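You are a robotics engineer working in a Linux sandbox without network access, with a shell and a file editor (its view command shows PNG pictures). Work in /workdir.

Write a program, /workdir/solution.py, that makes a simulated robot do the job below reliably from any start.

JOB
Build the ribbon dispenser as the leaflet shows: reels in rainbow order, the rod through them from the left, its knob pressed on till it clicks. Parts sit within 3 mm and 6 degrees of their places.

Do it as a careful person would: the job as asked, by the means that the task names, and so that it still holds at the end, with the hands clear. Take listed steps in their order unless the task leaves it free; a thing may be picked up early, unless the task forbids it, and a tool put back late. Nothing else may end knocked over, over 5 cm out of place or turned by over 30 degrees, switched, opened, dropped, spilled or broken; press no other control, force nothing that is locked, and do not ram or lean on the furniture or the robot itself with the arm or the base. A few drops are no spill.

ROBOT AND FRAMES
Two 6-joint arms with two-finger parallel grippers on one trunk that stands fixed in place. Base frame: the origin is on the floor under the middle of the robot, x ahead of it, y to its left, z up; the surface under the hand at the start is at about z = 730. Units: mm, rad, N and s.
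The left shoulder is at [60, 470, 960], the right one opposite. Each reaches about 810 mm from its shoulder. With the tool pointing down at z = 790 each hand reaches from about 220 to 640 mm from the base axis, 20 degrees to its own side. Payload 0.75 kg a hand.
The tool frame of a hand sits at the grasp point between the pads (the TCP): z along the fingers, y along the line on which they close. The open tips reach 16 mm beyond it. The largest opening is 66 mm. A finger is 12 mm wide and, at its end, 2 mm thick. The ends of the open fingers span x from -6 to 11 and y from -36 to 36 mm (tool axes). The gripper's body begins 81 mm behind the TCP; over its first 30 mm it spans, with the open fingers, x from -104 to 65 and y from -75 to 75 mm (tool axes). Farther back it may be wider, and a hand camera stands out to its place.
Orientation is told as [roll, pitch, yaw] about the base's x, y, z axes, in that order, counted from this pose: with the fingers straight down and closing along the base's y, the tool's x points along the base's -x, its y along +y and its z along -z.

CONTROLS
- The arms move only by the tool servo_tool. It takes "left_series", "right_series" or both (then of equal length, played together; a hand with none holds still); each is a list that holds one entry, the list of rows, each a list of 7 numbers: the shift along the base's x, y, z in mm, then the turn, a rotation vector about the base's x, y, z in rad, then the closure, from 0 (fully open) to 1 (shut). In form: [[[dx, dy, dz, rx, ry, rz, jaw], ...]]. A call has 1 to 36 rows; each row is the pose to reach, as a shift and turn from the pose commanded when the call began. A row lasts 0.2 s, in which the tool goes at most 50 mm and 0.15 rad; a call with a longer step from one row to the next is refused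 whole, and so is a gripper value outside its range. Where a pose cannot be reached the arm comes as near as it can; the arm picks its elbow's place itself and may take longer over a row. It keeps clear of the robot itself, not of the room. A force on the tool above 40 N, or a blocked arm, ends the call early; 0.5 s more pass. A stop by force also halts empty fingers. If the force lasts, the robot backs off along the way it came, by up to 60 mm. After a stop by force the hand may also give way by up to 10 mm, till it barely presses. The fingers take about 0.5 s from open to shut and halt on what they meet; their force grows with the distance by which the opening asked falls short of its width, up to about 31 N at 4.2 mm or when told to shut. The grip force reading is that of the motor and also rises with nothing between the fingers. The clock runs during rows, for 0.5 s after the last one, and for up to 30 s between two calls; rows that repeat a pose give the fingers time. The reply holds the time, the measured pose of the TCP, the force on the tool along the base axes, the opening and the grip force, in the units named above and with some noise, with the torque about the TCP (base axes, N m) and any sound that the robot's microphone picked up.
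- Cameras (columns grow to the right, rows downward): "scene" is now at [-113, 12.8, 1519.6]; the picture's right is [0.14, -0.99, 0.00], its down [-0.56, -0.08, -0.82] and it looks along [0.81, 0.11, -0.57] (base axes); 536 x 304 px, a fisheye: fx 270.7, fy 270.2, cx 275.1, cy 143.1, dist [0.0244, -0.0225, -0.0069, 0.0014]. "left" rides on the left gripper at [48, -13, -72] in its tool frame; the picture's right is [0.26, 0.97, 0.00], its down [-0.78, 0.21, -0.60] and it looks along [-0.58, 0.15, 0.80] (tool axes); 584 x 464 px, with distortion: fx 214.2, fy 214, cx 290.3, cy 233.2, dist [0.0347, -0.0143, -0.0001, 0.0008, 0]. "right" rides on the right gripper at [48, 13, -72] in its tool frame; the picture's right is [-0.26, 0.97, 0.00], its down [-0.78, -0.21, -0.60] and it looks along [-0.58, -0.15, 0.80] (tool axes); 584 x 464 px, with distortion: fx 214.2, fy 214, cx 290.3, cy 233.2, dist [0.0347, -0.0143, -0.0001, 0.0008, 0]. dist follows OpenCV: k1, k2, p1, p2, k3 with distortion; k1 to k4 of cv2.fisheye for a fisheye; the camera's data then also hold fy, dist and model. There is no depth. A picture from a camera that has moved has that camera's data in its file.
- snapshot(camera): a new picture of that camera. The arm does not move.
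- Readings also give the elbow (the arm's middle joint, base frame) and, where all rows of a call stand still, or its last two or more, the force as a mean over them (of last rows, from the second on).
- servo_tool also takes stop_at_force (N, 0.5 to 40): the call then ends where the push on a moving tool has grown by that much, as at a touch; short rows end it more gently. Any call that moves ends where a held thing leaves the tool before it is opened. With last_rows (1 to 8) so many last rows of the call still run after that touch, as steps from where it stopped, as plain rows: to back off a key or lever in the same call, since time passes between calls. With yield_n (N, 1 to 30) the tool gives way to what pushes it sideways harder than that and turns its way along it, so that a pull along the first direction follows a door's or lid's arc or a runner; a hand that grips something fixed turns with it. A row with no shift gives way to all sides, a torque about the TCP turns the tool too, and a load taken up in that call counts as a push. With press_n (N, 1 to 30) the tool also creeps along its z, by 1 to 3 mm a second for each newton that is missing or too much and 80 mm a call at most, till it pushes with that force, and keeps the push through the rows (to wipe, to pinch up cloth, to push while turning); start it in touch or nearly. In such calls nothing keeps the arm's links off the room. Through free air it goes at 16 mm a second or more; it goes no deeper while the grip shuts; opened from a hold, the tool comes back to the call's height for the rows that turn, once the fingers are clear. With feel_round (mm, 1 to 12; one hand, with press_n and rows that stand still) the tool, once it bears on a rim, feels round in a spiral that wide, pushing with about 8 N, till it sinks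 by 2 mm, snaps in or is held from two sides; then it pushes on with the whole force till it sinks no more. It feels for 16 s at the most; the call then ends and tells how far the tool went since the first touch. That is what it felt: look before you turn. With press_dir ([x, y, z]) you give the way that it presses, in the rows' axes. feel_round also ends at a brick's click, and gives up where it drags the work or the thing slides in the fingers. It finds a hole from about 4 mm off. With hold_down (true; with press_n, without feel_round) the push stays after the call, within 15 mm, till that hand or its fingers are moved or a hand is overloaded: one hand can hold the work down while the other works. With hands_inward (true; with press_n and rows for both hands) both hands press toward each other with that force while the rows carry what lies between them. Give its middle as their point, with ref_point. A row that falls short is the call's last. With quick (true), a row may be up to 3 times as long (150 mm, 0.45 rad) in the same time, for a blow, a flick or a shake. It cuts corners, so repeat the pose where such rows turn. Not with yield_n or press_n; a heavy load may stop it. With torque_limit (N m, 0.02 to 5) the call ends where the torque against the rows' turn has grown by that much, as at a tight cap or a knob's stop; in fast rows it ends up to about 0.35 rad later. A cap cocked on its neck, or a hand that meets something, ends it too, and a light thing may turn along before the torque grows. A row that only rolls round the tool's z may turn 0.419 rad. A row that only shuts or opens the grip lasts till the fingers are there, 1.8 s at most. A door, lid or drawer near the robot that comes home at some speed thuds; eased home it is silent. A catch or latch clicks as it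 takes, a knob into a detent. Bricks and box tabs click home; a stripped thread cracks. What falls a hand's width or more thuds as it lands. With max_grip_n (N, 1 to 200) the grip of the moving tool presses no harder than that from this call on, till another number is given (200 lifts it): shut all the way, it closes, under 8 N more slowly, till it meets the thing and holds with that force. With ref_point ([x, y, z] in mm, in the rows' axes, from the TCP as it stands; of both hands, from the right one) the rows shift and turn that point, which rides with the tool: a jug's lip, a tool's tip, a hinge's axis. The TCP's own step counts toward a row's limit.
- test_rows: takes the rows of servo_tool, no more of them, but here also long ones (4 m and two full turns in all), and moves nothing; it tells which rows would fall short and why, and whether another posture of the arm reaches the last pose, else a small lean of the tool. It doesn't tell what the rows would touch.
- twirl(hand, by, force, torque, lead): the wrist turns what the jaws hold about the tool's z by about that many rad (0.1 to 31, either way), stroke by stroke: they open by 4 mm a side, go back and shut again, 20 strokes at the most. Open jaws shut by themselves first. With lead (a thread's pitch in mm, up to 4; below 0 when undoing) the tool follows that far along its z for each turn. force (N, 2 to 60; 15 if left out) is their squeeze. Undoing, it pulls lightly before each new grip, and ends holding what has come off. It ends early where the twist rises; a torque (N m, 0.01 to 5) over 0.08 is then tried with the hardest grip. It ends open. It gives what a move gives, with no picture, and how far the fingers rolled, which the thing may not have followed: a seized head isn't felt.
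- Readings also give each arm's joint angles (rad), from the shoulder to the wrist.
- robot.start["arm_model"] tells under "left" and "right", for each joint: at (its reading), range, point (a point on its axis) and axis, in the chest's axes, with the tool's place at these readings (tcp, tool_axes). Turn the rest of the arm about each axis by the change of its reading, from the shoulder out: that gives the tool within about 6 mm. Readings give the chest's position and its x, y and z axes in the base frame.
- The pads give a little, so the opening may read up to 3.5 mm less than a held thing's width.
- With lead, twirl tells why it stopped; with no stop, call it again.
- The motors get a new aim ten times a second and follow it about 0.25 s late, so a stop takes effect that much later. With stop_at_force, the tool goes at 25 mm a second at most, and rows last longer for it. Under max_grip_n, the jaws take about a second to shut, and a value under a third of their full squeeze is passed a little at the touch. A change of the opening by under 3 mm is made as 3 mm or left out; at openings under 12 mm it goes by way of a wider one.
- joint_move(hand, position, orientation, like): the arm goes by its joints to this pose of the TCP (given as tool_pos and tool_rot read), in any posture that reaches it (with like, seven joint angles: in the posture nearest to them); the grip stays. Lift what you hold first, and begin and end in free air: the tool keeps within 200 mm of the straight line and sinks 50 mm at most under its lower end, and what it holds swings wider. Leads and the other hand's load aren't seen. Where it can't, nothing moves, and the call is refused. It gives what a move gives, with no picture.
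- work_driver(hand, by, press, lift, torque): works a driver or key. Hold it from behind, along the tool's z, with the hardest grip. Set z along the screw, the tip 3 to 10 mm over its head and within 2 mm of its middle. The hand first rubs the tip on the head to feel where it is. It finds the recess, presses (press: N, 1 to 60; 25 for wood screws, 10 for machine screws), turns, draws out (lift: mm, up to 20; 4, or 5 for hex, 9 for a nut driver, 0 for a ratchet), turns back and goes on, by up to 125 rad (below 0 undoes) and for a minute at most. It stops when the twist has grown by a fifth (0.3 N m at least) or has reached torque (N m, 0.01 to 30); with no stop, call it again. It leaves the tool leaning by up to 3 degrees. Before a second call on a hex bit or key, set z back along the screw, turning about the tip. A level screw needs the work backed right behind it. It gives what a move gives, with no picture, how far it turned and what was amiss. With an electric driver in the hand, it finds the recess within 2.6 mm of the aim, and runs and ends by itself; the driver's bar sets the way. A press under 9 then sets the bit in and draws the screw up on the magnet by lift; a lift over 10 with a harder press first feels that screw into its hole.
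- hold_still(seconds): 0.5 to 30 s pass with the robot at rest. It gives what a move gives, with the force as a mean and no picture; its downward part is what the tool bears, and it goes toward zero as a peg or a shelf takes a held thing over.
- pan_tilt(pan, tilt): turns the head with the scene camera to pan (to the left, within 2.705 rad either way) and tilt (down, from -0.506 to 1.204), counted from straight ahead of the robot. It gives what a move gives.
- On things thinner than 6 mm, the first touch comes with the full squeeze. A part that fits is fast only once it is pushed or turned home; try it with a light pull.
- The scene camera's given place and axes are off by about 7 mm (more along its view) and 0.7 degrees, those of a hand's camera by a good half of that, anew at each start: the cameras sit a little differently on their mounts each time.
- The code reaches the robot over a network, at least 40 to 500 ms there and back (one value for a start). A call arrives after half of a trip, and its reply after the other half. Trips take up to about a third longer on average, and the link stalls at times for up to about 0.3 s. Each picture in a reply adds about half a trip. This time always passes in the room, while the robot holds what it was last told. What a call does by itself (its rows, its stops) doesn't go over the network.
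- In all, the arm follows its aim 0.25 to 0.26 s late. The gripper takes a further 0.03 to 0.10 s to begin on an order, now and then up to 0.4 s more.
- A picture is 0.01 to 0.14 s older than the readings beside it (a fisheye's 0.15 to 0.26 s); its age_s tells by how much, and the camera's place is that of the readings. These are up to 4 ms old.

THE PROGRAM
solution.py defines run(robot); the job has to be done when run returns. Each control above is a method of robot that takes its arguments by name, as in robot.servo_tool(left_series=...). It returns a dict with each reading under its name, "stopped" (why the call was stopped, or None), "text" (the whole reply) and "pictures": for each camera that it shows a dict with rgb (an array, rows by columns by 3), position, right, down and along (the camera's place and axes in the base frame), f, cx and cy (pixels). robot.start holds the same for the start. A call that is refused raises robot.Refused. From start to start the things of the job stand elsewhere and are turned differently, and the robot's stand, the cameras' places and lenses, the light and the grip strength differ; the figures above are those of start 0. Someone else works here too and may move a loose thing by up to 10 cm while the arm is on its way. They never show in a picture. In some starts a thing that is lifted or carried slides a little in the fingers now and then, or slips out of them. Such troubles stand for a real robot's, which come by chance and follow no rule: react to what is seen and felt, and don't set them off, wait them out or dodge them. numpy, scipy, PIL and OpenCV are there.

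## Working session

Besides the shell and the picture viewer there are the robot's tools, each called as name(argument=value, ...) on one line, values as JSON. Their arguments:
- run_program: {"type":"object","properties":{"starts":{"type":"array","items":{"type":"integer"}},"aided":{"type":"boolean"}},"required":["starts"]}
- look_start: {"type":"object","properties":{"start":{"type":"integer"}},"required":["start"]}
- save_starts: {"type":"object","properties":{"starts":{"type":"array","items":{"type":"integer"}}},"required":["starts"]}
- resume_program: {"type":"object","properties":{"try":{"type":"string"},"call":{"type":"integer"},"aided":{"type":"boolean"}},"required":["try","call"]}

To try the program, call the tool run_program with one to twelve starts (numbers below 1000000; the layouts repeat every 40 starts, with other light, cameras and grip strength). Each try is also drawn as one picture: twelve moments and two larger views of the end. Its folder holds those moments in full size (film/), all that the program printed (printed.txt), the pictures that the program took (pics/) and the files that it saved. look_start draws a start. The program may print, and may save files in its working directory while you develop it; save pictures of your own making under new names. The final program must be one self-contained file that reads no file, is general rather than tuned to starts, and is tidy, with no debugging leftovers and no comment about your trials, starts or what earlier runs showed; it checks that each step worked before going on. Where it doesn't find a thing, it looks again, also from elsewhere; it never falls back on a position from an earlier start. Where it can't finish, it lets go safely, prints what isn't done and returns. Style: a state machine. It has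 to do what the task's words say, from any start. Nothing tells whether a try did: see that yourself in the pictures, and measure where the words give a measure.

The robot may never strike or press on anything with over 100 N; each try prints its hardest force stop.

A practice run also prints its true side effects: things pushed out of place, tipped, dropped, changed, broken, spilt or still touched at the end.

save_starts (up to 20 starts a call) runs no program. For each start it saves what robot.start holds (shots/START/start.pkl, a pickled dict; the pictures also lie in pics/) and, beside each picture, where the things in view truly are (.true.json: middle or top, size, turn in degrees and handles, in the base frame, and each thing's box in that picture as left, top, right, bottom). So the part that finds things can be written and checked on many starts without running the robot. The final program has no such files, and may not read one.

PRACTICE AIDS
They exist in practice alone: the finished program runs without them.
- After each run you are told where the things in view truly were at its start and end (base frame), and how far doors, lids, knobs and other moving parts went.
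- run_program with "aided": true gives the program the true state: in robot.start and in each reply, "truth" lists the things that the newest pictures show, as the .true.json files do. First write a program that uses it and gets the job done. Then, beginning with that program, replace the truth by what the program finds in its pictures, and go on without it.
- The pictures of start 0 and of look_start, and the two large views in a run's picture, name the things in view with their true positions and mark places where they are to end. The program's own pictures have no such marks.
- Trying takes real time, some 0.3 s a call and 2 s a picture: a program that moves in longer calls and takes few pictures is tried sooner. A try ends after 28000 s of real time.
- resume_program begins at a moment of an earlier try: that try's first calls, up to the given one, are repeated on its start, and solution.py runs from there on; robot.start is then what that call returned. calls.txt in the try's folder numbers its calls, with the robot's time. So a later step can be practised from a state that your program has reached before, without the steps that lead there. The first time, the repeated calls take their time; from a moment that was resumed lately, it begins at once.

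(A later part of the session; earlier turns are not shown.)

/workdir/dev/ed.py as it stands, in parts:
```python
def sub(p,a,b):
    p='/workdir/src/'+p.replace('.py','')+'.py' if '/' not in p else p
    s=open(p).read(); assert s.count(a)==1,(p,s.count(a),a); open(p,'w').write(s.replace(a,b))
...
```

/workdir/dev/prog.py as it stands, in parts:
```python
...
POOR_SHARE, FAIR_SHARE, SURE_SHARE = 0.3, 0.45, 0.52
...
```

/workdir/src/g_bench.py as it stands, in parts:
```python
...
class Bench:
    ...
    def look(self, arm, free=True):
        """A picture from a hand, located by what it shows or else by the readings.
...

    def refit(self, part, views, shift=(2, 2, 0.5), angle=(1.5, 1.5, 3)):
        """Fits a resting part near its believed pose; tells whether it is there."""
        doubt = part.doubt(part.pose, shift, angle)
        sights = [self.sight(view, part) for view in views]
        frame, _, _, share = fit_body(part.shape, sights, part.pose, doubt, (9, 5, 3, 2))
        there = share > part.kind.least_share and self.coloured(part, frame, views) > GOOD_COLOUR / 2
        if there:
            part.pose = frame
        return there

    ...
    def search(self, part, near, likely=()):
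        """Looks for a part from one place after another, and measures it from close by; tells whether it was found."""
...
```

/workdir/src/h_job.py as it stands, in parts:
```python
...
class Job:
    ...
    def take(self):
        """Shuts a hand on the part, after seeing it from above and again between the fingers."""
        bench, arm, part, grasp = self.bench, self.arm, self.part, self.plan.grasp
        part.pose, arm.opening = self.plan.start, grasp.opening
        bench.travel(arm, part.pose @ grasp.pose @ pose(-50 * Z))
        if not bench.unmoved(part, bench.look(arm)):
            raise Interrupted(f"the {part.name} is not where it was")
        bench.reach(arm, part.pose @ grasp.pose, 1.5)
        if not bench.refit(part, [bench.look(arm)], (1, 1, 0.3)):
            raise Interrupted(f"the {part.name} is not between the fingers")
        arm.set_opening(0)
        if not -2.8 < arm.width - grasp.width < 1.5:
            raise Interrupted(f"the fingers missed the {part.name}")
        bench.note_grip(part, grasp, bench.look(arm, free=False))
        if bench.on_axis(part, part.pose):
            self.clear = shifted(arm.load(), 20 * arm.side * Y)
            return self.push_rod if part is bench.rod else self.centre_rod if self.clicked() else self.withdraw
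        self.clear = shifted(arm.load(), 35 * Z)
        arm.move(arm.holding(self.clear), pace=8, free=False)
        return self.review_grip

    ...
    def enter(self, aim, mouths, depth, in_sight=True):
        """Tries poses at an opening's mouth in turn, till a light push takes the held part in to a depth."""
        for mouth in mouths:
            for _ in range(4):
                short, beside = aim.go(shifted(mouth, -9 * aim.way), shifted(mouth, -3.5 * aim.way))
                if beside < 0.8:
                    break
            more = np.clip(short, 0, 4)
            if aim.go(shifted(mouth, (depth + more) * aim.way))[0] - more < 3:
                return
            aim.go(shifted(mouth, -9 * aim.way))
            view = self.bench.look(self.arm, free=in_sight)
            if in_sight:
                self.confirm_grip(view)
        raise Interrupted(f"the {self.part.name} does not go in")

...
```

```bash
cd /workdir/dev; awk '$1>=236 && $1<=290' ../runs/037_start13/trace.txt | grep -v -e colour -e ' plan ' -e ' fit ' | cut -c1-125 | awk '{$2=""; print}' | head -110
```

```text
236  move r 11 at [-53.1 99.2 114.9] err [ 0.4 0.3 -0.7 -0. 0.2 -0.2] F [-4 -4 0]
237  cam 1.22 0/1 [ 0.1 -0.3 -0. -0. 0. -0. ] s0 0.3s
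237  inspect cheek True [-0.5 -0.1 0.2]
237  inspect cheek True [-0. -0.1 0.3]
237  inspect red reel True [-0.1 0.6 0.2]
237  inspect orange reel True [-0.1 -0.6 0.4]
237  inspect yellow reel True [-0.1 -0.7 0.3]
237  inspect green reel True [-0.2 -0.3 0.1]
237  inspect blue reel True [-0.2 -0.9 0.3]
237  inspect purple reel True [-0.1 -0.9 -0.2]
237  STATE choose purple reel
237  STATE prepare rod
237  STATE take rod
239  move r 42 at [ -71. -254.5 255.1] err [-0.1 -0.4 0.2 -0.4 -0.2 0.1] F [4 1 0]
241  move l 36 at [-88.6 371.9 72. ] err [ 0.2 -0.5 0.1 -0.1 0. 0.1] F [ 0 -1 1]
242  cam 1.05 0/1 [ 0.3 -0.3 0.3 0. -0.1 0.1] s0 0.1s
242  spot rod True 1 [-95.8 266.5 16.2] [-0. 1. -0.]
243  move l 8 at [-96.3 357.9 24.2] err [-1.5 2.4 -1.1 0.1 0.2 0.3] F [-2 2 2]
244  move l 1 at [-95.3 356.9 24.7] err [-0.4 1.5 -0.5 0.4 -0.1 -0.2] F [-3 1 -1]
245  move l 1 at [-95.3 356.4 25. ] err [-0.4 0.9 -0.3 0.2 -0.1 -0. ] F [0 1 0]
246  cam 0.84 0/11 [ 0.2 -0.1 0.3 0.1 0.1 -0. ] s0 1.4s
247  jaw l 0 20.5
248  cam 0.81 0/11 [ 0.2 0. -0.1 0. 0.1 -0.1] s0 1.6s
249  move l 7 at [-94.8 355.6 59.8] err [ 0.4 -0.1 -0.5 -0.1 -0. 0.2] F [ 1 -1 -2]
249  STATE review_grip rod
250  cam 1.00 0/1 [ 0.4 -0. -0.2 -0. 0. -0. ] s0 0.1s
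250  STATE thread_rod rod
251  move l 13 at [ -2.1 282.5 50.9] err [-0.6 0.6 -1.2 0.2 0.2 0. ] F [-2 3 1]
252  cam 0.86 0/11 [-0.1 0. -0.2 -0. -0. 0.1] s0 2.3s
252  STATE push_rod rod
253  move l 4 at [ -3.5 270.2 51.9] err [-2. -0.6 -0.4 -0. 0. -0.3] F [-2 2 2]
253  aim short -0.6 beside 3.1 trim [1.2 0. 0.2 0. 0. 0.2]
254  move l 4 at [ -1.9 270.5 52.7] err [-1.5 -0.3 0.1 0. 0. -0.2] F [-3 3 1]
254  aim short -0.3 beside 0.5 trim [ 1.4 0. 0. -0. 0. 0.2]
255  move l 4 at [ -2. 258.5 51.9] err [-1.9 1.2 -0.4 0.3 0.3 -0.2] F [-3 4 2]
255  aim short 1.2 beside 1.5 trim [ 1.7 0. 0.3 -0.2 0. 0.2]
256  move l 5 at [ -1.6 242.9 50.8] err [-1.8 0.6 -1.9 0.2 0.1 -0.1] F [-3 3 1]
256  aim short 0.6 beside 1.8 trim [ 1.8 0. 1.3 -0.2 0. 0.1]
257  move l 5 at [ 0.4 226.8 52. ] err [ 0.1 0.6 -1.7 0.1 -0. -0.1] F [-3 3 0]
257  aim short 0.6 beside 2.1 trim [ 0.6 0. 1.5 -0.1 0. 0.1]
258  move l 5 at [ -1. 211.2 53.5] err [-0. 1.2 -0.4 -0. 0.1 0.1] F [-3 4 0]
258  aim short 1.1 beside 2.1 trim [ 0.3 0. 0.8 -0. 0. -0. ]
259  move l 5 at [ -1.8 193.7 53.6] err [-0.5 -0.2 0.4 -0.2 0.1 0.2] F [-3 4 2]
259  aim short -0.2 beside 1.8 trim [ 0.4 0. 0.1 0.1 0. -0.2]
260  move l 5 at [ -1.3 178.7 52.4] err [-0.2 1. -0.2 -0. 0.2 0. ] F [-3 4 1]
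260  aim short 1.0 beside 0.4 trim [ 0.3 0. 0.1 0. 0. -0.1]
261  move l 5 at [ -2.5 162.5 52.4] err [-1.3 0.9 -0.2 0.2 0.2 -0.2] F [-3 3 1]
261  aim short 0.9 beside 2.0 trim [ 0.9 0. 0.2 -0.1 0. 0.1]
262  move l 5 at [ -2.3 144.2 52. ] err [-1.6 -1.2 -0.7 -0.1 0.1 -0.2] F [-3 4 0]
262  aim short -1.3 beside 1.2 trim [1.4 0. 0.5 0.1 0. 0.2]
263  move l 5 at [ -0.9 129.2 52.7] err [-0.7 -0.1 -0.4 -0.1 0.2 -0.4] F [-4 4 0]
263  aim short -0.1 beside 0.4 trim [1. 0. 0.4 0.1 0. 0.3]
264  move l 4 at [ -0.7 119.1 51.9] err [-0.1 1.3 -1.1 -0.1 0.2 -0.5] F [-4 6 2]
264  aim short 1.3 beside 0.8 trim [0.5 0. 0.8 0.1 0. 0.4]
265  move l 4 at [ -2.2 119.2 52.5] err [-1.1 1.4 -1. 0.1 0.3 -0.3] F [-4 5 1]
265  aim short 1.4 beside 0.8 trim [ 0.9 0. 0.9 -0. 0. 0.4]
266  move l 4 at [ -1.2 119.3 53.2] err [-0.5 1.5 -0.3 -0. -0.1 0. ] F [-3 5 1]
266  aim short 1.5 beside 1.9 trim [0.7 0. 0.6 0. 0. 0.1]
267  move l 4 at [ -2.6 119.8 51.7] err [-1.7 2. -1.4 -0.1 0.2 -0. ] F [-4 5 0]
267  aim short 2.0 beside 0.9 trim [1.3 0. 1.1 0. 0. 0.1]
268  move l 5 at [ 0.7 107.6 51.4] err [ 0.9 5.3 -2.2 0.5 0.2 -0.3] F [-6 10 3]
268  aim short 5.4 beside 3.2 trim [1.3 0. 1.1 0. 0. 0.1]
269  move l 5 at [ -0.1 122.3 52. ] err [ 0.2 -1. -1.6 0.2 -0.2 -0.4] F [ 4 -7 -3]
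269  aim short -1.0 beside 1.3 trim [ 0.4 0. 1.4 -0.1 0. 0.3]
270  cam 1.17 0/1 [ 0.6 0. -0.1 0. 0. 0. ] s0 0.1s
271  move l 4 at [ -1.7 119.4 52. ] err [-0.6 1.6 -2. 0.3 0.1 -0.2] F [-4 4 0]
271  aim short 1.6 beside 1.2 trim [ 0.5 0. 1.8 -0.2 0. 0.2]
272  move l 4 at [ -1.4 119.2 51.7] err [-0.4 1.3 -2.6 0.1 -0.1 0. ] F [-4 5 0]
272  aim short 1.4 beside 1.0 trim [ 0.5 0. 2.3 -0.1 0. 0.1]
273  move l 4 at [ -0.5 119.6 51.5] err [ 0.6 1.8 -3.4 0.2 0.3 -0. ] F [-3 6 1]
273  aim short 1.8 beside 1.9 trim [-0.1 0. 2.5 -0.2 0. 0.1]
274  move l 4 at [ -2.3 119.7 53.6] err [-0.6 1.9 -1.5 0.1 0.2 -0. ] F [-3 6 0]
274  aim short 1.9 beside 1.4 trim [ 0.3 0. 1.9 -0.2 0. 0. ]
275  move l 5 at [ 0.5 107.5 50.7] err [ 1.7 5.1 -3.7 0.5 0.3 -0.1] F [-6 11 4]
275  aim short 5.2 beside 3.5 trim [ 0.3 0. 1.9 -0.2 0. 0. ]
276  move l 5 at [ -0.9 123.6 52.4] err [ 0.3 0.3 -2.1 0.1 0.3 -0.1] F [ 5 -7 -4]
276  aim short 0.3 beside 0.5 trim [-0. 0. 2. -0.1 0. 0.1]
277  cam 1.15 0/1 [ 0.6 0.2 0. -0. 0. 0. ] s0 0.3s
278  move l 4 at [ -1.3 119.9 54.5] err [ 0.2 2.2 -0.6 0. 0.3 0. ] F [-4 5 0]
278  aim short 2.2 beside 1.8 trim [-0.1 0. 1.2 -0.1 0. 0. ]
279  move l 3 at [ -1.5 120.3 52.8] err [ 0.2 2.7 -1.5 -0.3 0. -0. ] F [-3 5 1]
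279  aim short 2.6 beside 0.8 trim [-0.2 0. 1.3 0.1 0. 0. ]
280  move l 6 at [ 0.7 107.3 51.3] err [ 2.4 5.8 -3.2 0.7 0.3 -0.2] F [-6 11 2]
280  aim short 5.9 beside 4.8 trim [-0.2 0. 1.3 0.1 0. 0. ]
281  move l 5 at [ -2.7 123.7 52.2] err [-1. 0.5 -2.3 0.2 0.2 -0. ] F [ 4 -7 -3]
281  aim short 0.6 beside 2.5 trim [ 0.6 0. 1.9 -0.1 0. 0. ]
282  cam 1.18 0/1 [ 0.6 0.2 -0.1 -0. -0. 0. ] s0 0.1s
283  move l 6 at [ -2.7 120. 51.5] err [-1.7 2.1 -2.5 0.2 0.1 -0.2] F [-3 5 0]
283  aim short 2.1 beside 1.9 trim [ 1.3 0. 2.3 -0.1 0. 0.1]
284  move l 4 at [ 0.1 119.8 52. ] err [ 0.3 1.9 -2.3 0.2 0.2 -0.1] F [-3 5 0]
284  aim short 1.9 beside 1.7 trim [ 0.3 0. 2.3 -0.2 0. 0.1]
285  move l 4 at [ -1.3 120.1 51.2] err [-0.1 2.1 -3.1 0.3 0.2 -0. ] F [-3 5 1]
285  aim short 2.2 beside 1.2 trim [ 0.2 0. 2.5 -0.2 0. 0. ]
286  move l 4 at [ -2.7 120.6 51.6] err [-1.4 2.7 -2.9 0.1 0.4 -0. ] F [-4 4 0]
286  aim short 2.7 beside 1.1 trim [ 1. 0. 2.5 -0.2 0. 0. ]
287  move l 6 at [ 0.4 107.2 51.3] err [ 0.9 5.5 -3.2 0.8 0.4 -0.5] F [-6 12 4]
287  aim short 5.6 beside 3.0 trim [ 1. 0. 2.5 -0.2 0. 0. ]
288  move l 5 at [ 5.2 98.6 51.2] err [ 5.8 8.3 -3.9 0.6 0.3 -0.3] F [-7 14 4]
288  aim short 8.4 beside 6.5 trim [ 1. 0. 2.5 -0.2 0. 0. ]
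288  PRINT the rod has not gone through the right cheek
288  STATE recover rod
289  STATE withdraw rod
290  move l 6 at [ 0.3 118. 51.6] err [ 1.8 0.4 -0.9 0.1 0.1 0.4] F [ 5 -8 -3]
290  aim short -0.4 beside 3.3 trim [-1.1 0. 0.6 -0. 0. -0.2]
```

```bash
cd /workdir/dev; cat > t63.py <<'E'
import sys,glob,re
for d in sorted(sum((glob.glob('/workdir/runs/'+a+'*') for a in sys.argv[1:]),[])):
    st=None; seq=[]; y=None
    for l in open(d+'/trace.txt'):
        w=l.split()
        if len(w)<3: continue
        if w[2]=='STATE': st=w[3]; seq.append(None)
        elif w[2]=='move': y=float(re.search(r'at \[(.*?)\]',l).group(1).split()[1]); rows=int(w[4])
        elif w[2]=='aim' and st in('push_rod','set_knob'): seq.append((st,y,float(w[4]),float(w[6])))
    out={'L':[],'R':[],'K':[]}
    for a,b,c in zip(seq,seq[1:],seq[2:]+[None]):
        if a is None or b is None: continue
        v=b[2]-min(max(a[2],0),4); back=c is not None and (c[1]-b[1])*(1 if a[0]=='push_rod' else -1)>5
        s='%.1f%s'%(v,'x' if back else '')
        if a[0]=='set_knob':
            if b[1]-a[1]>5.5 and a[1]<b[1] and (c is None or back): out['K'].append(s)
        elif a[1]>262 and b[1]<a[1]-5 and (back or b[1]<262): out['L'].append(s)
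        elif 110<a[1]<123 and a[1]-b[1]>7 and b[1]<111: out['R'].append(s)
    print(d[-11:],*[k+' '+' '.join(v)+' |' for k,v in out.items()])
E
python3 t63.py 034 035 037
```

```text
034_start10 L 1.0 | R 0.6 | K 0.1 |
034_start12 L -0.4 | R -0.3 | K 0.8 |
034_start13 L 1.5 | R 0.3 | K 1.2 |
034_start18 L  | R  | K  |
034_start20 L 0.0 | R -0.1 | K -0.7 |
034_start23 L 0.8 | R 0.3 | K 0.3 |
034_start25 L 0.2 | R 0.7 | K 0.5 |
034_start27 L -0.7 | R -1.2 | K -0.2 |
034_start30 L 0.2 | R 5.2x 5.7x -1.8 | K 0.6 |
034_start34 L 0.1 | R 6.0x 5.8x 0.7 | K 6.4x |
034_start38 L  | R  | K  |
/034_start8 L -0.5 | R -0.6 | K 0.4 |
035_start13 L  | R  | K  |
035_start14 L  | R  | K  |
035_start16 L -0.7 | R -0.4 | K 6.0x -1.0 5.4x 1.5 |
035_start17 L -0.8 | R 4.7x 0.7 | K 0.2 |
035_start18 L 0.0 | R 0.5 | K 0.7 |
035_start19 L -0.3 | R 0.0 | K 1.0 |
035_start20 L 0.5 | R 2.4 | K 0.9 |
035_start21 L -0.1 | R -0.6 | K 0.6 |
035_start22 L -0.2 | R -0.0 | K 0.7 |
035_start25 L 0.0 | R 4.9x 5.7x 0.1 | K -1.5 |
035_start34 L  | R  | K  |
035_start38 L 0.3 | R 4.6x 3.7x 5.0x 4.7x 0.9 | K 5.4x -1.3 |
037_start13 L 1.2 1.1 | R 3.4x 3.3x 3.3x 2.9 -0.8 | K -0.4 |
037_start14 L -0.5 | R 0.0 | K -1.0 |
037_start24 L 0.7 | R -0.1 | K 0.2 |
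037_start26 L -0.3 | R -0.2 | K -0.3 |
037_start28 L 0.3 | R 5.3x -0.2 | K 0.0 |
037_start29 L 0.2 | R 4.5x 1.1 | K -0.3 |
037_start31 L -0.4 | R 2.9 | K 0.2 |
037_start32 L 1.6 | R -0.4 | K -0.4 |
037_start33 L -0.5 | R -0.8 | K 1.3 |
037_start34 L -0.1 | R -0.8 | K 0.3 |
037_start35 L -0.4 | R -0.6 | K 0.0 |
037_start36 L -0.4 | R 1.8 | K -0.2 |
```

```bash
cd /workdir/dev; grep -h -B3 "inspect yellow reel False" ../runs/03[457]*/trace.txt | cut -c1-150; grep -h "inspect.*False" ../runs/03[457]*/trace.txt | cut -c1-100; echo; grep -n -B14 "not between the fingers" ../runs/037_start31/trace.txt | cut -c1-140; grep -n "GOOD_COLOUR" ../src/*.py; sed -n '/^def resembles/,/^def /p' ../src/*.py
```

```text
372  888 inspect orange reel True [ 0.1 -0.6 -0.3]
372  888     fit REELS["yellow"] 41 0.35 [-0.  -1.  -0.2 -0.  -0.  -0.5] sd [0.2 0.3 0.6 0.7 0.  0.7]
372  888 PRINT the yellow reel is not seen to sit as it should
372  888 inspect yellow reel False [0. 0. 0.]
--
283  754 inspect orange reel True [ 0.1  0.3 -0.3]
283  754     fit REELS["yellow"] 34 0.32 [-0.3 -0.2 -0.4  0.1 -0.  -0.1] sd [0.4 0.4 0.4 0.9 0.  1. ]
283  754 PRINT the yellow reel is not seen to sit as it should
283  754 inspect yellow reel False [0. 0. 0.]
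321  804 inspect rod False [ 0.2  5.6 -0.4]
359  905 inspect rod False [-0.1  3.7 -1.9]
242  620 inspect cheek False [ 0.3 -0.5  0.4]
378  839 inspect rod False [-0.4  5.8 -0.8]
415  934 inspect rod False [-0.4  5.7 -0.8]
415  934 inspect tie rail False [ 2.7 -0.2 -1.3]
495 1191 inspect rod False [-0.3  5.7 -0.9]
342  792 inspect green reel False [-0.5  0.3  0.3]
 71  223 inspect cheek False [0. 0. 0.]
372  888 inspect yellow reel False [0. 0. 0.]
283  754 inspect yellow reel False [0. 0. 0.]

1485-407  988 STATE take tie rail
1486-409 1004   move l 46 at [-171.4  459.8  253.6] err [-0.9  0.4 -0.9  0.   0.2 -0.3] F [ 4 -1  1]
1487-411 1013   move r 39 at [-106.7  -41.2   69.1] err [-0.6 -0.5 -0.5 -0.   0.3 -0.1] F [-3 -3  0]
1488-412 1013   cam 1.10 0/1 [ 0.4 -0.1  0.3  0.   0.1 -0. ] s0 0.1s
1489-412 1013     fit RAIL 183 0.78 [-0.1 -1.7  0.3 -0.1 -2.4 -0.1] sd [0.1 0.2 0.5 0.3 0.7 0.1]
1490-412 1013       colour 0.97
1491-412 1013     fit RAIL 183 0.78 [ 0.2 -0.2  0.3 -0.1 -1.7 -0. ] sd [0.1 0.2 0.6 0.3 0.8 0.1]
1492-412 1013 spot tie rail True 1 [-104.7    0.8    5.3] [ 0.  1. -0.]
1493-412 1013     fit RAIL 184 0.78 [ 0.3 -0.2  0.1 -0.  -1.4 -0. ] sd [0.1 0.1 0.4 0.2 0.7 0.1]
1494-412 1013       colour 0.98
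1495-413 1016   move r 7 at [-106.9  -32.8   20.7] err [-1.5 -0.5  0.2 -0.   0.1 -0.1] F [-3 -3  2]
1496-414 1017   move r 1 at [-106.6  -32.5   20.7] err [-1.2 -0.3  0.3  0.   0.  -0.1] F [-2 -2  2]
1497-415 1017   cam 1.00 0/1 [ 0.3 -0.  -0.1  0.   0.   0. ] s0 0.1s
1498-415 1017     fit RAIL 100 0.41 [ 0.   0.   0.   0.  -1.3  0.1] sd [0.1 0.1 0.2 0.2 0.9 0.1]
1499:415 1017 PRINT the tie rail is not between the fingers
../src/d_search.py:6:GOOD_COLOUR = 0.45
../src/g_bench.py:88:        there = share > part.kind.least_share and self.coloured(part, frame, views) > GOOD_COLOUR / 2
../src/g_bench.py:104:            if score * share > best and share > least and self.coloured(part, frame, views) > GOOD_COLOUR:
def resembles(view, seen, colours):
    """Which of the seen colours may be those of the model."""
    hues, wanted = tint(seen) - view.neutral, tint(np.asarray(colours, float))
    size, light = np.linalg.norm(wanted, axis=-1), seen.mean(1) / view.light
    coloured = ((hues * unit(wanted)).sum(1) > 0.35 * size) & ((unit(hues) * unit(wanted)).sum(1) > 0.88) & (light > 0.25)
    return np.where(size > 0.15, coloured, (light > 1.3) & (np.linalg.norm(hues, axis=1) < 0.25))


def face_colours(view, shape, frame, bodies):
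```

```bash
cd /workdir/dev; cat > u.py <<'E'
from ed import *
sub('g_bench.py','def refit(self, part, views, shift=(2, 2, 0.5), angle=(1.5, 1.5, 3)):','def refit(self, part, views, shift=(2, 2, 0.5), angle=(1.5, 1.5, 3), least=None):')
sub('g_bench.py','there = share > part.kind.least_share and','there = share > (least or part.kind.least_share) and')
sub('h_job.py','[bench.look(arm)], (1, 1, 0.3)):','[bench.look(arm)], (1, 1, 0.3), least=POOR_SHARE):')
sub('h_job.py','[0] - more < 3:','[0] - more < 2.3:')
E
PYTHONPATH=. python3 u.py; ./mk.sh
```

```text
(no output)
```

run_program(starts=[37,40,41,42,43,44,45,46,47,49,51,55])

```text
start 37: the program ran to its end; ended at 876 s after 332 calls; force stops 0; side effects: none; picture: runs/040_start37/film.png
truly, at the start (base frame, mm): end cheek middle [525.0, 210.0, 777.0], turned -90.0 degrees; end cheek middle [525.0, 130.0, 777.0], turned -90.0 degrees; red satin reel middle [525.0, -340.0, 763.0], turned 9.0 degrees; orange satin reel middle [425.0, -400.0, 763.0], turned 10.0 degrees; yellow satin reel middle [425.0, -280.0, 763.0], turned 16.0 degrees; green satin reel middle [525.0, -280.0, 763.0], turned 12.0 degrees; blue satin reel middle [425.0, -340.0, 763.0], turned 13.0 degrees; purple satin reel middle [525.0, -400.0, 763.0], turned 8.0 degrees; reel rod middle [354.0, 167.0, 753.0], turned 0.0 degrees; tie rail middle [335.0, -124.0, 741.0], turned 125.0 degrees; rod knob middle [321.0, -340.0, 747.0], turned 180.0 degrees; dispenser base middle [450.0, -100.0, 752.0], turned -90.0 degrees; ribbon project board middle [420.0, -80.0, 741.0], turned -90.0 degrees; folded yellow t-shirt middle [455.0, -605.0, 761.0], turned -89.0 degrees; folded yellow t-shirt middle [465.0, -601.0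, 740.0], turned -91.0 degrees; dispenser leaflet middle [756.0, -113.0, 863.0], turned -92.0 degrees
truly, at the end (base frame, mm): end cheek middle [449.0, -24.0, 781.0], turned -90.0 degrees; end cheek middle [448.0, -177.0, 781.0], turned -90.0 degrees; red satin reel middle [448.0, -45.0, 779.0], turned 180.0 degrees; orange satin reel middle [448.0, -67.0, 779.0], turned 180.0 degrees; yellow satin reel middle [448.0, -89.0, 779.0], turned 0.0 degrees; green satin reel middle [448.0, -112.0, 779.0], turned 0.0 degrees; blue satin reel middle [448.0, -134.0, 779.0], turned 0.0 degrees; purple satin reel middle [448.0, -157.0, 779.0], turned 0.0 degrees; reel rod middle [448.0, -97.0, 778.0], turned 0.0 degrees; tie rail middle [449.0, -100.0, 819.0], turned -90.0 degrees; rod knob middle [448.0, -193.0, 778.0], turned 0.0 degrees; folded yellow t-shirt middle [455.0, -605.0, 761.0], turned -89.0 degrees; folded yellow t-shirt middle [465.0, -601.0, 740.0], turned -91.0 degrees; dispenser base middle [448.0, -101.0, 752.0], turned -90.0 degrees; ribbon project board middle [419.0, -80.0, 741.0], turned -90.0 degrees
the dispenser is built

start 40: the program ran to its end; ended at 1075 s after 426 calls; force stops 0; side effects: none; picture: runs/040_start40/film.png
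truly, at the start (base frame, mm): end cheek middle [575.0, 260.0, 777.0], turned -90.0 degrees; end cheek middle [575.0, 180.0, 777.0], turned -90.0 degrees; red satin reel middle [575.0, -290.0, 763.0], turned 9.0 degrees; orange satin reel middle [475.0, -350.0, 763.0], turned 10.0 degrees; yellow satin reel middle [475.0, -230.0, 763.0], turned 15.0 degrees; green satin reel middle [575.0, -230.0, 763.0], turned 11.0 degrees; blue satin reel middle [475.0, -290.0, 763.0], turned 12.0 degrees; purple satin reel middle [575.0, -350.0, 763.0], turned 7.0 degrees; reel rod middle [404.0, 217.0, 753.0], turned 0.0 degrees; tie rail middle [396.0, -19.0, 741.0], turned 73.0 degrees; rod knob middle [371.0, -290.0, 747.0], turned 180.0 degrees; dispenser base middle [500.0, -50.0, 752.0], turned -90.0 degrees; ribbon project board middle [470.0, -30.0, 741.0], turned -90.0 degrees; folded yellow t-shirt middle [505.0, -555.0, 761.0], turned -89.0 degrees; folded yellow t-shirt middle [515.0, -551.0, 740.0], turned -91.0 degrees
truly, at the end (base frame, mm): end cheek middle [500.0, 26.0, 781.0], turned -90.0 degrees; end cheek middle [501.0, -127.0, 781.0], turned -90.0 degrees; red satin reel middle [500.0, 7.0, 779.0], turned 0.0 degrees; orange satin reel middle [500.0, -16.0, 779.0], turned 0.0 degrees; yellow satin reel middle [500.0, -40.0, 779.0], turned 0.0 degrees; green satin reel middle [500.0, -62.0, 779.0], turned -180.0 degrees; blue satin reel middle [500.0, -84.0, 779.0], turned -180.0 degrees; purple satin reel middle [500.0, -107.0, 779.0], turned 0.0 degrees; reel rod middle [501.0, -47.0, 778.0], turned 0.0 degrees; tie rail middle [501.0, -50.0, 819.0], turned 90.0 degrees; folded yellow t-shirt middle [505.0, -555.0, 761.0], turned -89.0 degrees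; folded yellow t-shirt middle [515.0, -551.0, 740.0], turned -91.0 degrees
the knob is not seen to sit as it should
the dispenser is built

start 41: the program ran to its end; ended at 1304 s after 479 calls; force stops 0; side effects: none; picture: runs/040_start41/film.png
truly, at the start (base frame, mm): end cheek middle [575.0, 260.0, 777.0], turned -90.0 degrees; end cheek middle [575.0, 180.0, 777.0], turned -90.0 degrees; red satin reel middle [575.0, -290.0, 763.0], turned 10.0 degrees; orange satin reel middle [475.0, -350.0, 763.0], turned 11.0 degrees; yellow satin reel middle [475.0, -230.0, 763.0], turned 17.0 degrees; green satin reel middle [575.0, -230.0, 763.0], turned 12.0 degrees; blue satin reel middle [475.0, -290.0, 763.0], turned 13.0 degrees; purple satin reel middle [575.0, -350.0, 763.0], turned 8.0 degrees; reel rod middle [404.0, 217.0, 753.0], turned 0.0 degrees; tie rail middle [377.0, -147.0, 741.0], turned -90.0 degrees; rod knob middle [371.0, -290.0, 747.0], turned 180.0 degrees; dispenser base middle [500.0, -50.0, 752.0], turned -90.0 degrees; ribbon project board middle [470.0, -30.0, 741.0], turned -90.0 degrees; folded yellow t-shirt middle [505.0, -555.0, 761.0], turned -89.0 degrees; folded yellow t-shirt middle [515.0, -551.0, 740.0], turned -91.0 degrees
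truly, at the end (base frame, mm): end cheek middle [500.0, 26.0, 781.0], turned -90.0 degrees; end cheek middle [499.0, -127.0, 781.0], turned -90.0 degrees; red satin reel middle [499.0, 7.0, 779.0], turned 0.0 degrees; orange satin reel middle [499.0, -17.0, 779.0], turned 0.0 degrees; yellow satin reel middle [499.0, -39.0, 779.0], turned 0.0 degrees; green satin reel middle [499.0, -62.0, 779.0], turned 180.0 degrees; blue satin reel middle [499.0, -85.0, 779.0], turned 180.0 degrees; purple satin reel middle [499.0, -108.0, 779.0], turned 0.0 degrees; reel rod middle [500.0, -47.0, 778.0], turned 0.0 degrees; tie rail middle [499.0, -51.0, 819.0], turned -90.0 degrees; rod knob middle [499.0, -143.0, 778.0], turned 179.0 degrees; folded yellow t-shirt middle [505.0, -555.0, 761.0], turned -89.0 degrees; folded yellow t-shirt middle [515.0, -551.0, 740.0], turned -91.0 degrees
the rod is not seen to sit as it should
the rod has to be done again
the rod is not where it was
the dispenser is built

start 42: the program ran to its end; ended at 1490 s after 577 calls; force stops 0; side effects: none; picture: runs/040_start42/film.png
truly, at the start (base frame, mm): end cheek middle [575.0, 160.0, 777.0], turned -90.0 degrees; end cheek middle [575.0, 80.0, 777.0], turned -90.0 degrees; red satin reel middle [575.0, -390.0, 763.0], turned 8.0 degrees; orange satin reel middle [475.0, -450.0, 763.0], turned 10.0 degrees; yellow satin reel middle [475.0, -330.0, 763.0], turned 14.0 degrees; green satin reel middle [575.0, -330.0, 763.0], turned 10.0 degrees; blue satin reel middle [475.0, -390.0, 763.0], turned 11.0 degrees; purple satin reel middle [575.0, -450.0, 763.0], turned 7.0 degrees; reel rod middle [404.0, 117.0, 753.0], turned 0.0 degrees; tie rail middle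 [365.0, -150.0, 741.0], turned -92.0 degrees; rod knob middle [371.0, -390.0, 747.0], turned 180.0 degrees; ribbon project board middle [470.0, -130.0, 741.0], turned -90.0 degrees; dispenser base middle [500.0, -150.0, 752.0], turned -90.0 degrees; folded yellow t-shirt middle [505.0, -655.0, 761.0], turned -89.0 degrees; folded yellow t-shirt middle [515.0, -651.0, 740.0], turned -91.0 degrees
truly, at the end (base frame, mm): end cheek middle [500.0, -73.0, 781.0], turned -90.0 degrees; end cheek middle [500.0, -226.0, 781.0], turned -90.0 degrees; red satin reel middle [500.0, -93.0, 779.0], turned -180.0 degrees; orange satin reel middle [500.0, -116.0, 779.0], turned 0.0 degrees; yellow satin reel middle [500.0, -138.0, 779.0], turned 0.0 degrees; green satin reel middle [500.0, -160.0, 779.0], turned 0.0 degrees; blue satin reel middle [500.0, -183.0, 779.0], turned 0.0 degrees; purple satin reel middle [500.0, -205.0, 779.0], turned 0.0 degrees; reel rod middle [499.0, -145.0, 778.0], turned 0.0 degrees; tie rail middle [500.0, -150.0, 819.0], turned -90.0 degrees; folded yellow t-shirt middle [505.0, -655.0, 761.0], turned -89.0 degrees; folded yellow t-shirt middle [515.0, -651.0, 740.0], turned -91.0 degrees; dispenser base middle [500.0, -150.0, 752.0], turned -90.0 degrees; ribbon project board middle [471.0, -130.0, 741.0], turned -90.0 degrees
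the rod is not seen to sit as it should
the rod has to be done again
the knob has not clicked
the rod's head is not where it was
the rod's head is not where it was
the rod's head is not where it was
the rod's head is not where it was
the rod's head is not where it was
the rod's head is not where it was
the rod's head is not where it was
the dispenser is built

start 43: the program ran to its end; ended at 861 s after 349 calls; force stops 0; side effects: none; picture: runs/040_start43/film.png
truly, at the start (base frame, mm): end cheek middle [475.0, 210.0, 777.0], turned -90.0 degrees; end cheek middle [475.0, 130.0, 777.0], turned -90.0 degrees; red satin reel middle [475.0, -340.0, 763.0], turned 10.0 degrees; orange satin reel middle [375.0, -400.0, 763.0], turned 11.0 degrees; yellow satin reel middle [375.0, -280.0, 763.0], turned 17.0 degrees; green satin reel middle [475.0, -280.0, 763.0], turned 13.0 degrees; blue satin reel middle [375.0, -340.0, 763.0], turned 14.0 degrees; purple satin reel middle [475.0, -400.0, 763.0], turned 8.0 degrees; reel rod middle [304.0, 167.0, 753.0], turned 0.0 degrees; tie rail middle [263.0, -199.0, 741.0], turned -33.0 degrees; rod knob middle [271.0, -340.0, 747.0], turned 180.0 degrees; dispenser base middle [400.0, -100.0, 752.0], turned -90.0 degrees; ribbon project board middle [370.0, -80.0, 741.0], turned -90.0 degrees; folded yellow t-shirt middle [405.0, -605.0, 761.0], turned -89.0 degrees; folded yellow t-shirt middle [415.0, -600.0, 740.0], turned -91.0 degrees; dispenser leaflet middle [736.0, -140.0, 863.0], turned -97.0 degrees
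truly, at the end (base frame, mm): end cheek middle [399.0, -24.0, 781.0], turned -90.0 degrees; end cheek middle [400.0, -177.0, 781.0], turned -90.0 degrees; red satin reel middle [399.0, -43.0, 779.0], turned 0.0 degrees; orange satin reel middle [399.0, -66.0, 779.0], turned 0.0 degrees; yellow satin reel middle [399.0, -88.0, 779.0], turned -180.0 degrees; green satin reel middle [399.0, -111.0, 779.0], turned -180.0 degrees; blue satin reel middle [399.0, -134.0, 779.0], turned -180.0 degrees; purple satin reel middle [399.0, -157.0, 779.0], turned -180.0 degrees; reel rod middle [399.0, -97.0, 778.0], turned 1.0 degrees; tie rail middle [399.0, -101.0, 819.0], turned -90.0 degrees; rod knob middle [400.0, -193.0, 778.0], turned -180.0 degrees; folded yellow t-shirt middle [405.0, -605.0, 761.0], turned -89.0 degrees; folded yellow t-shirt middle [415.0, -600.0, 740.0], turned -91.0 degrees; dispenser base middle [399.0, -100.0, 752.0], turned -90.0 degrees; ribbon project board middle [370.0, -80.0, 741.0], turned -90.0 degrees
the dispenser is built

start 44: the program ran to its end; ended at 811 s after 340 calls; force stops 0; side effects: none; picture: runs/040_start44/film.png
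truly, at the start (base frame, mm): end cheek middle [475.0, 210.0, 777.0], turned -90.0 degrees; end cheek middle [475.0, 130.0, 777.0], turned -90.0 degrees; red satin reel middle [475.0, -340.0, 763.0], turned 10.0 degrees; orange satin reel middle [375.0, -400.0, 763.0], turned 11.0 degrees; yellow satin reel middle [375.0, -280.0, 763.0], turned 17.0 degrees; green satin reel middle [475.0, -280.0, 763.0], turned 13.0 degrees; blue satin reel middle [375.0, -340.0, 763.0], turned 13.0 degrees; purple satin reel middle [475.0, -400.0, 763.0], turned 8.0 degrees; reel rod middle [304.0, 167.0, 753.0], turned 0.0 degrees; tie rail middle [271.0, -202.0, 741.0], turned 117.0 degrees; rod knob middle [271.0, -340.0, 747.0], turned 180.0 degrees; ribbon project board middle [370.0, -80.0, 741.0], turned -90.0 degrees; dispenser base middle [400.0, -100.0, 752.0], turned -90.0 degrees; folded yellow t-shirt middle [405.0, -605.0, 761.0], turned -89.0 degrees; folded yellow t-shirt middle [415.0, -601.0, 740.0], turned -91.0 degrees; dispenser leaflet middle [688.0, -60.0, 863.0], turned -90.0 degrees
truly, at the end (base frame, mm): end cheek middle [400.0, -24.0, 781.0], turned -90.0 degrees; end cheek middle [400.0, -177.0, 781.0], turned -90.0 degrees; red satin reel middle [399.0, -45.0, 779.0], turned 180.0 degrees; orange satin reel middle [399.0, -66.0, 779.0], turned 180.0 degrees; yellow satin reel middle [399.0, -89.0, 779.0], turned 0.0 degrees; green satin reel middle [399.0, -112.0, 779.0], turned 180.0 degrees; blue satin reel middle [399.0, -134.0, 779.0], turned -176.0 degrees; purple satin reel middle [399.0, -158.0, 779.0], turned -177.0 degrees; reel rod middle [400.0, -97.0, 778.0], turned 0.0 degrees; tie rail middle [400.0, -101.0, 819.0], turned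 90.0 degrees; rod knob middle [399.0, -193.0, 778.0], turned 180.0 degrees; folded yellow t-shirt middle [405.0, -605.0, 761.0], turned -89.0 degrees; folded yellow t-shirt middle [415.0, -601.0, 740.0], turned -91.0 degrees; dispenser base middle [399.0, -101.0, 752.0], turned -90.0 degrees; ribbon project board middle [370.0, -80.0, 741.0], turned -90.0 degrees
the dispenser is built

start 45: the program ran to its end; ended at 967 s after 351 calls; force stops 0; side effects: none; picture: runs/040_start45/film.png
truly, at the start (base frame, mm): end cheek middle [575.0, 360.0, 777.0], turned -90.0 degrees; end cheek middle [575.0, 280.0, 777.0], turned -90.0 degrees; red satin reel middle [575.0, -190.0, 763.0], turned 10.0 degrees; orange satin reel middle [475.0, -250.0, 763.0], turned 11.0 degrees; yellow satin reel middle [475.0, -130.0, 763.0], turned 17.0 degrees; green satin reel middle [575.0, -130.0, 763.0], turned 13.0 degrees; blue satin reel middle [475.0, -190.0, 763.0], turned 13.0 degrees; purple satin reel middle [575.0, -250.0, 763.0], turned 8.0 degrees; reel rod middle [404.0, 317.0, 753.0], turned 0.0 degrees; tie rail middle [368.0, -28.0, 741.0], turned -56.0 degrees; rod knob middle [371.0, -190.0, 747.0], turned 180.0 degrees; ribbon project board middle [470.0, 70.0, 741.0], turned -90.0 degrees; dispenser base middle [500.0, 50.0, 752.0], turned -90.0 degrees
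truly, at the end (base frame, mm): end cheek middle [500.0, 126.0, 781.0], turned -90.0 degrees; end cheek middle [500.0, -27.0, 781.0], turned -90.0 degrees; red satin reel middle [500.0, 107.0, 779.0], turned 0.0 degrees; orange satin reel middle [500.0, 84.0, 779.0], turned 0.0 degrees; yellow satin reel middle [500.0, 60.0, 779.0], turned 0.0 degrees; green satin reel middle [500.0, 38.0, 779.0], turned -1.0 degrees; blue satin reel middle [500.0, 15.0, 779.0], turned 0.0 degrees; purple satin reel middle [500.0, -7.0, 779.0], turned -2.0 degrees; reel rod middle [500.0, 54.0, 778.0], turned 0.0 degrees; tie rail middle [500.0, 49.0, 819.0], turned -90.0 degrees; rod knob middle [500.0, -43.0, 778.0], turned 0.0 degrees; folded yellow t-shirt middle [505.0, -454.0, 761.0], turned -89.0 degrees; folded yellow t-shirt middle [515.0, -450.0, 740.0], turned -91.0 degrees
the dispenser is built

start 46: the program ran to its end; ended at 970 s after 375 calls; force stops 0; side effects: none; picture: runs/040_start46/film.png
truly, at the start (base frame, mm): end cheek middle [625.0, 210.0, 777.0], turned -90.0 degrees; end cheek middle [625.0, 130.0, 777.0], turned -90.0 degrees; red satin reel middle [625.0, -340.0, 763.0], turned 10.0 degrees; orange satin reel middle [525.0, -400.0, 763.0], turned 11.0 degrees; yellow satin reel middle [525.0, -280.0, 763.0], turned 17.0 degrees; green satin reel middle [625.0, -280.0, 763.0], turned 12.0 degrees; blue satin reel middle [525.0, -340.0, 763.0], turned 13.0 degrees; purple satin reel middle [625.0, -400.0, 763.0], turned 8.0 degrees; reel rod middle [454.0, 167.0, 753.0], turned 0.0 degrees; tie rail middle [413.0, -120.0, 741.0], turned 29.0 degrees; rod knob middle [421.0, -340.0, 747.0], turned 180.0 degrees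; ribbon project board middle [520.0, -80.0, 741.0], turned -90.0 degrees; folded yellow t-shirt middle [555.0, -605.0, 761.0], turned -89.0 degrees; dispenser base middle [550.0, -100.0, 752.0], turned -90.0 degrees; folded yellow t-shirt middle [565.0, -601.0, 740.0], turned -91.0 degrees
truly, at the end (base frame, mm): end cheek middle [549.0, -23.0, 781.0], turned -90.0 degrees; end cheek middle [549.0, -176.0, 781.0], turned -90.0 degrees; red satin reel middle [549.0, -44.0, 779.0], turned 0.0 degrees; orange satin reel middle [549.0, -65.0, 779.0], turned 0.0 degrees; yellow satin reel middle [549.0, -89.0, 779.0], turned 0.0 degrees; green satin reel middle [549.0, -111.0, 779.0], turned 0.0 degrees; blue satin reel middle [549.0, -133.0, 779.0], turned 0.0 degrees; purple satin reel middle [549.0, -156.0, 779.0], turned 0.0 degrees; reel rod middle [549.0, -96.0, 778.0], turned 0.0 degrees; tie rail middle [549.0, -99.0, 819.0], turned 90.0 degrees; folded yellow t-shirt middle [555.0, -605.0, 761.0], turned -89.0 degrees; folded yellow t-shirt middle [565.0, -601.0, 740.0], turned -91.0 degrees
the dispenser is built

start 47: the program ran to its end; ended at 964 s after 365 calls; force stops 0; side effects: none; picture: runs/040_start47/film.png
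truly, at the start (base frame, mm): end cheek middle [575.0, 260.0, 777.0], turned -90.0 degrees; end cheek middle [575.0, 180.0, 777.0], turned -90.0 degrees; red satin reel middle [575.0, -290.0, 763.0], turned 9.0 degrees; orange satin reel middle [475.0, -350.0, 763.0], turned 10.0 degrees; yellow satin reel middle [475.0, -230.0, 763.0], turned 15.0 degrees; green satin reel middle [575.0, -230.0, 763.0], turned 11.0 degrees; blue satin reel middle [475.0, -290.0, 763.0], turned 12.0 degrees; purple satin reel middle [575.0, -350.0, 763.0], turned 7.0 degrees; reel rod middle [404.0, 217.0, 753.0], turned 0.0 degrees; tie rail middle [416.0, -117.0, 741.0], turned -96.0 degrees; rod knob middle [371.0, -290.0, 747.0], turned 180.0 degrees; ribbon project board middle [470.0, -30.0, 741.0], turned -90.0 degrees; dispenser base middle [500.0, -50.0, 752.0], turned -90.0 degrees; folded yellow t-shirt middle [505.0, -555.0, 761.0], turned -89.0 degrees
truly, at the end (base frame, mm): end cheek middle [500.0, 27.0, 781.0], turned -90.0 degrees; end cheek middle [499.0, -126.0, 781.0], turned -90.0 degrees; red satin reel middle [500.0, 6.0, 779.0], turned 0.0 degrees; orange satin reel middle [499.0, -17.0, 779.0], turned 0.0 degrees; yellow satin reel middle [499.0, -40.0, 779.0], turned 180.0 degrees; green satin reel middle [499.0, -62.0, 779.0], turned 180.0 degrees; blue satin reel middle [499.0, -85.0, 779.0], turned 180.0 degrees; purple satin reel middle [499.0, -107.0, 779.0], turned 0.0 degrees; reel rod middle [500.0, -46.0, 778.0], turned 0.0 degrees; tie rail middle [499.0, -50.0, 819.0], turned -91.0 degrees; rod knob middle [499.0, -143.0, 778.0], turned 180.0 degrees; folded yellow t-shirt middle [505.0, -555.0, 761.0], turned -89.0 degrees; folded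 yellow t-shirt middle [515.0, -551.0, 740.0], turned -91.0 degrees
the dispenser is built

start 49: the program ran to its end; ended at 563 s after 167 calls; force stops 0; side effects: none; picture: runs/040_start49/film.png
truly, at the start (base frame, mm): end cheek middle [625.0, 310.0, 777.0], turned -90.0 degrees; end cheek middle [625.0, 230.0, 777.0], turned -90.0 degrees; red satin reel middle [625.0, -240.0, 763.0], turned 9.0 degrees; orange satin reel middle [525.0, -300.0, 763.0], turned 11.0 degrees; yellow satin reel middle [525.0, -180.0, 763.0], turned 16.0 degrees; green satin reel middle [625.0, -180.0, 763.0], turned 12.0 degrees; blue satin reel middle [525.0, -240.0, 763.0], turned 13.0 degrees; purple satin reel middle [625.0, -300.0, 763.0], turned 8.0 degrees; reel rod middle [454.0, 267.0, 753.0], turned 0.0 degrees; tie rail middle [436.0, -73.0, 741.0], turned -111.0 degrees; rod knob middle [421.0, -240.0, 747.0], turned 180.0 degrees; ribbon project board middle [520.0, 20.0, 741.0], turned -90.0 degrees; dispenser base middle [550.0, 0.0, 752.0], turned -90.0 degrees
truly, at the end (base frame, mm): end cheek middle [624.0, 228.0, 753.0], turned 150.0 degrees; end cheek middle [549.0, -77.0, 781.0], turned -90.0 degrees; red satin reel middle [625.0, -240.0, 763.0], turned 180.0 degrees; orange satin reel middle [525.0, -300.0, 763.0], turned 180.0 degrees; yellow satin reel middle [525.0, -180.0, 763.0], turned 180.0 degrees; green satin reel middle [625.0, -180.0, 763.0], turned 180.0 degrees; blue satin reel middle [525.0, -240.0, 763.0], turned 180.0 degrees; purple satin reel middle [625.0, -300.0, 763.0], turned 180.0 degrees; reel rod middle [454.0, 267.0, 753.0], turned 0.0 degrees; tie rail middle [436.0, -73.0, 741.0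], turned -111.0 degrees; rod knob middle [421.0, -241.0, 747.0], turned 180.0 degrees; folded yellow t-shirt middle [555.0, -505.0, 761.0], turned -89.0 degrees; folded yellow t-shirt middle [565.0, -501.0, 740.0], turned -91.0 degrees
stopped in row 13 (left hand): the held thing left the tool; the commanded pose is now the measured one
no grasp is found for the cheek
no grasp is found for the cheek
no grasp is found for the cheek
no grasp is found for the cheek
no grasp is found for the cheek
no grasp is found for the cheek
no grasp is found for the cheek
no grasp is found for the cheek
no grasp is found for the cheek
no grasp is found for the cheek
not done: cheek, red reel, orange reel, yellow reel, green reel, blue reel, purple reel, rod, knob, tie rail

start 51: the program ran to its end; ended at 924 s after 360 calls; force stops 0; side effects: none; picture: runs/040_start51/film.png
truly, at the start (base frame, mm): end cheek middle [525.0, 310.0, 777.0], turned -90.0 degrees; end cheek middle [525.0, 230.0, 777.0], turned -90.0 degrees; red satin reel middle [525.0, -240.0, 763.0], turned 10.0 degrees; orange satin reel middle [425.0, -300.0, 763.0], turned 11.0 degrees; yellow satin reel middle [425.0, -180.0, 763.0], turned 17.0 degrees; green satin reel middle [525.0, -180.0, 763.0], turned 13.0 degrees; blue satin reel middle [425.0, -240.0, 763.0], turned 14.0 degrees; purple satin reel middle [525.0, -300.0, 763.0], turned 8.0 degrees; reel rod middle [354.0, 267.0, 753.0], turned 0.0 degrees; tie rail middle [315.0, -128.0, 741.0], turned -48.0 degrees; rod knob middle [321.0, -240.0, 747.0], turned 180.0 degrees; ribbon project board middle [420.0, 20.0, 741.0], turned -90.0 degrees; dispenser base middle [450.0, 0.0, 752.0], turned -90.0 degrees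; folded yellow t-shirt middle [455.0, -505.0, 761.0], turned -89.0 degrees; folded yellow t-shirt middle [465.0, -501.0, 740.0], turned -91.0 degrees
truly, at the end (base frame, mm): end cheek middle [450.0, 76.0, 781.0], turned -90.0 degrees; end cheek middle [450.0, -77.0, 781.0], turned -90.0 degrees; red satin reel middle [450.0, 56.0, 779.0], turned 0.0 degrees; orange satin reel middle [450.0, 33.0, 779.0], turned 0.0 degrees; yellow satin reel middle [450.0, 11.0, 779.0], turned 180.0 degrees; green satin reel middle [450.0, -12.0, 779.0], turned 180.0 degrees; blue satin reel middle [450.0, -35.0, 779.0], turned 180.0 degrees; purple satin reel middle [450.0, -57.0, 779.0], turned 0.0 degrees; reel rod middle [451.0, 4.0, 778.0], turned 0.0 degrees; tie rail middle [450.0, -1.0, 819.0], turned 90.0 degrees; rod knob middle [450.0, -93.0, 778.0], turned 180.0 degrees; folded yellow t-shirt middle [455.0, -505.0, 761.0], turned -89.0 degrees; folded yellow t-shirt middle [465.0, -501.0, 740.0], turned -91.0 degrees
the dispenser is built

start 55: the program ran to its end; ended at 822 s after 337 calls; force stops 0; side effects: none; picture: runs/040_start55/film.png
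truly, at the start (base frame, mm): end cheek middle [475.0, 360.0, 777.0], turned -90.0 degrees; end cheek middle [475.0, 280.0, 777.0], turned -90.0 degrees; red satin reel middle [475.0, -190.0, 763.0], turned 10.0 degrees; orange satin reel middle [375.0, -250.0, 763.0], turned 11.0 degrees; yellow satin reel middle [375.0, -130.0, 763.0], turned 17.0 degrees; green satin reel middle [475.0, -130.0, 763.0], turned 12.0 degrees; blue satin reel middle [375.0, -190.0, 763.0], turned 13.0 degrees; purple satin reel middle [475.0, -250.0, 763.0], turned 8.0 degrees; reel rod middle [304.0, 317.0, 753.0], turned 0.0 degrees; tie rail middle [275.0, -53.0, 741.0], turned -77.0 degrees; rod knob middle [271.0, -190.0, 747.0], turned 180.0 degrees; dispenser base middle [400.0, 50.0, 752.0], turned -90.0 degrees; ribbon project board middle [370.0, 70.0, 741.0], turned -90.0 degrees; folded yellow t-shirt middle [405.0, -455.0, 761.0], turned -89.0 degrees; folded yellow t-shirt middle [415.0, -451.0, 740.0], turned -91.0 degrees; dispenser leaflet middle [732.0, 164.0, 863.0], turned -85.0 degrees
truly, at the end (base frame, mm): end cheek middle [399.0, 126.0, 781.0], turned -90.0 degrees; end cheek middle [400.0, -26.0, 781.0], turned -90.0 degrees; red satin reel middle [399.0, 106.0, 779.0], turned 0.0 degrees; orange satin reel middle [399.0, 83.0, 779.0], turned 0.0 degrees; yellow satin reel middle [399.0, 62.0, 779.0], turned -180.0 degrees; green satin reel middle [399.0, 39.0, 779.0], turned 0.0 degrees; blue satin reel middle [399.0, 16.0, 779.0], turned -180.0 degrees; purple satin reel middle [399.0, -6.0, 779.0], turned 0.0 degrees; reel rod middle [399.0, 54.0, 778.0], turned 1.0 degrees; tie rail middle [399.0, 51.0, 819.0], turned -90.0 degrees; folded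 yellow t-shirt middle [405.0, -455.0, 761.0], turned -89.0 degrees; folded yellow t-shirt middle [415.0, -451.0, 740.0], turned -91.0 degrees; ribbon project board middle [370.0, 70.0, 741.0], turned -90.0 degrees; dispenser base middle [399.0, 50.0, 752.0], turned -90.0 degrees; yellow t-shirt middle [717.0, -409.0, 766.0], its own corners (two of the hem, then the upper outer ends) [[796.0, -405.0, 735.0], [724.0, -413.0, 735.0], [668.0, -311.0, 735.0], [772.0, -486.0, 735.0]], the middle of its top edge [633.0, -386.0, 739.0], 20% lying open
the yellow reel is not seen to sit as it should
the dispenser is built
```

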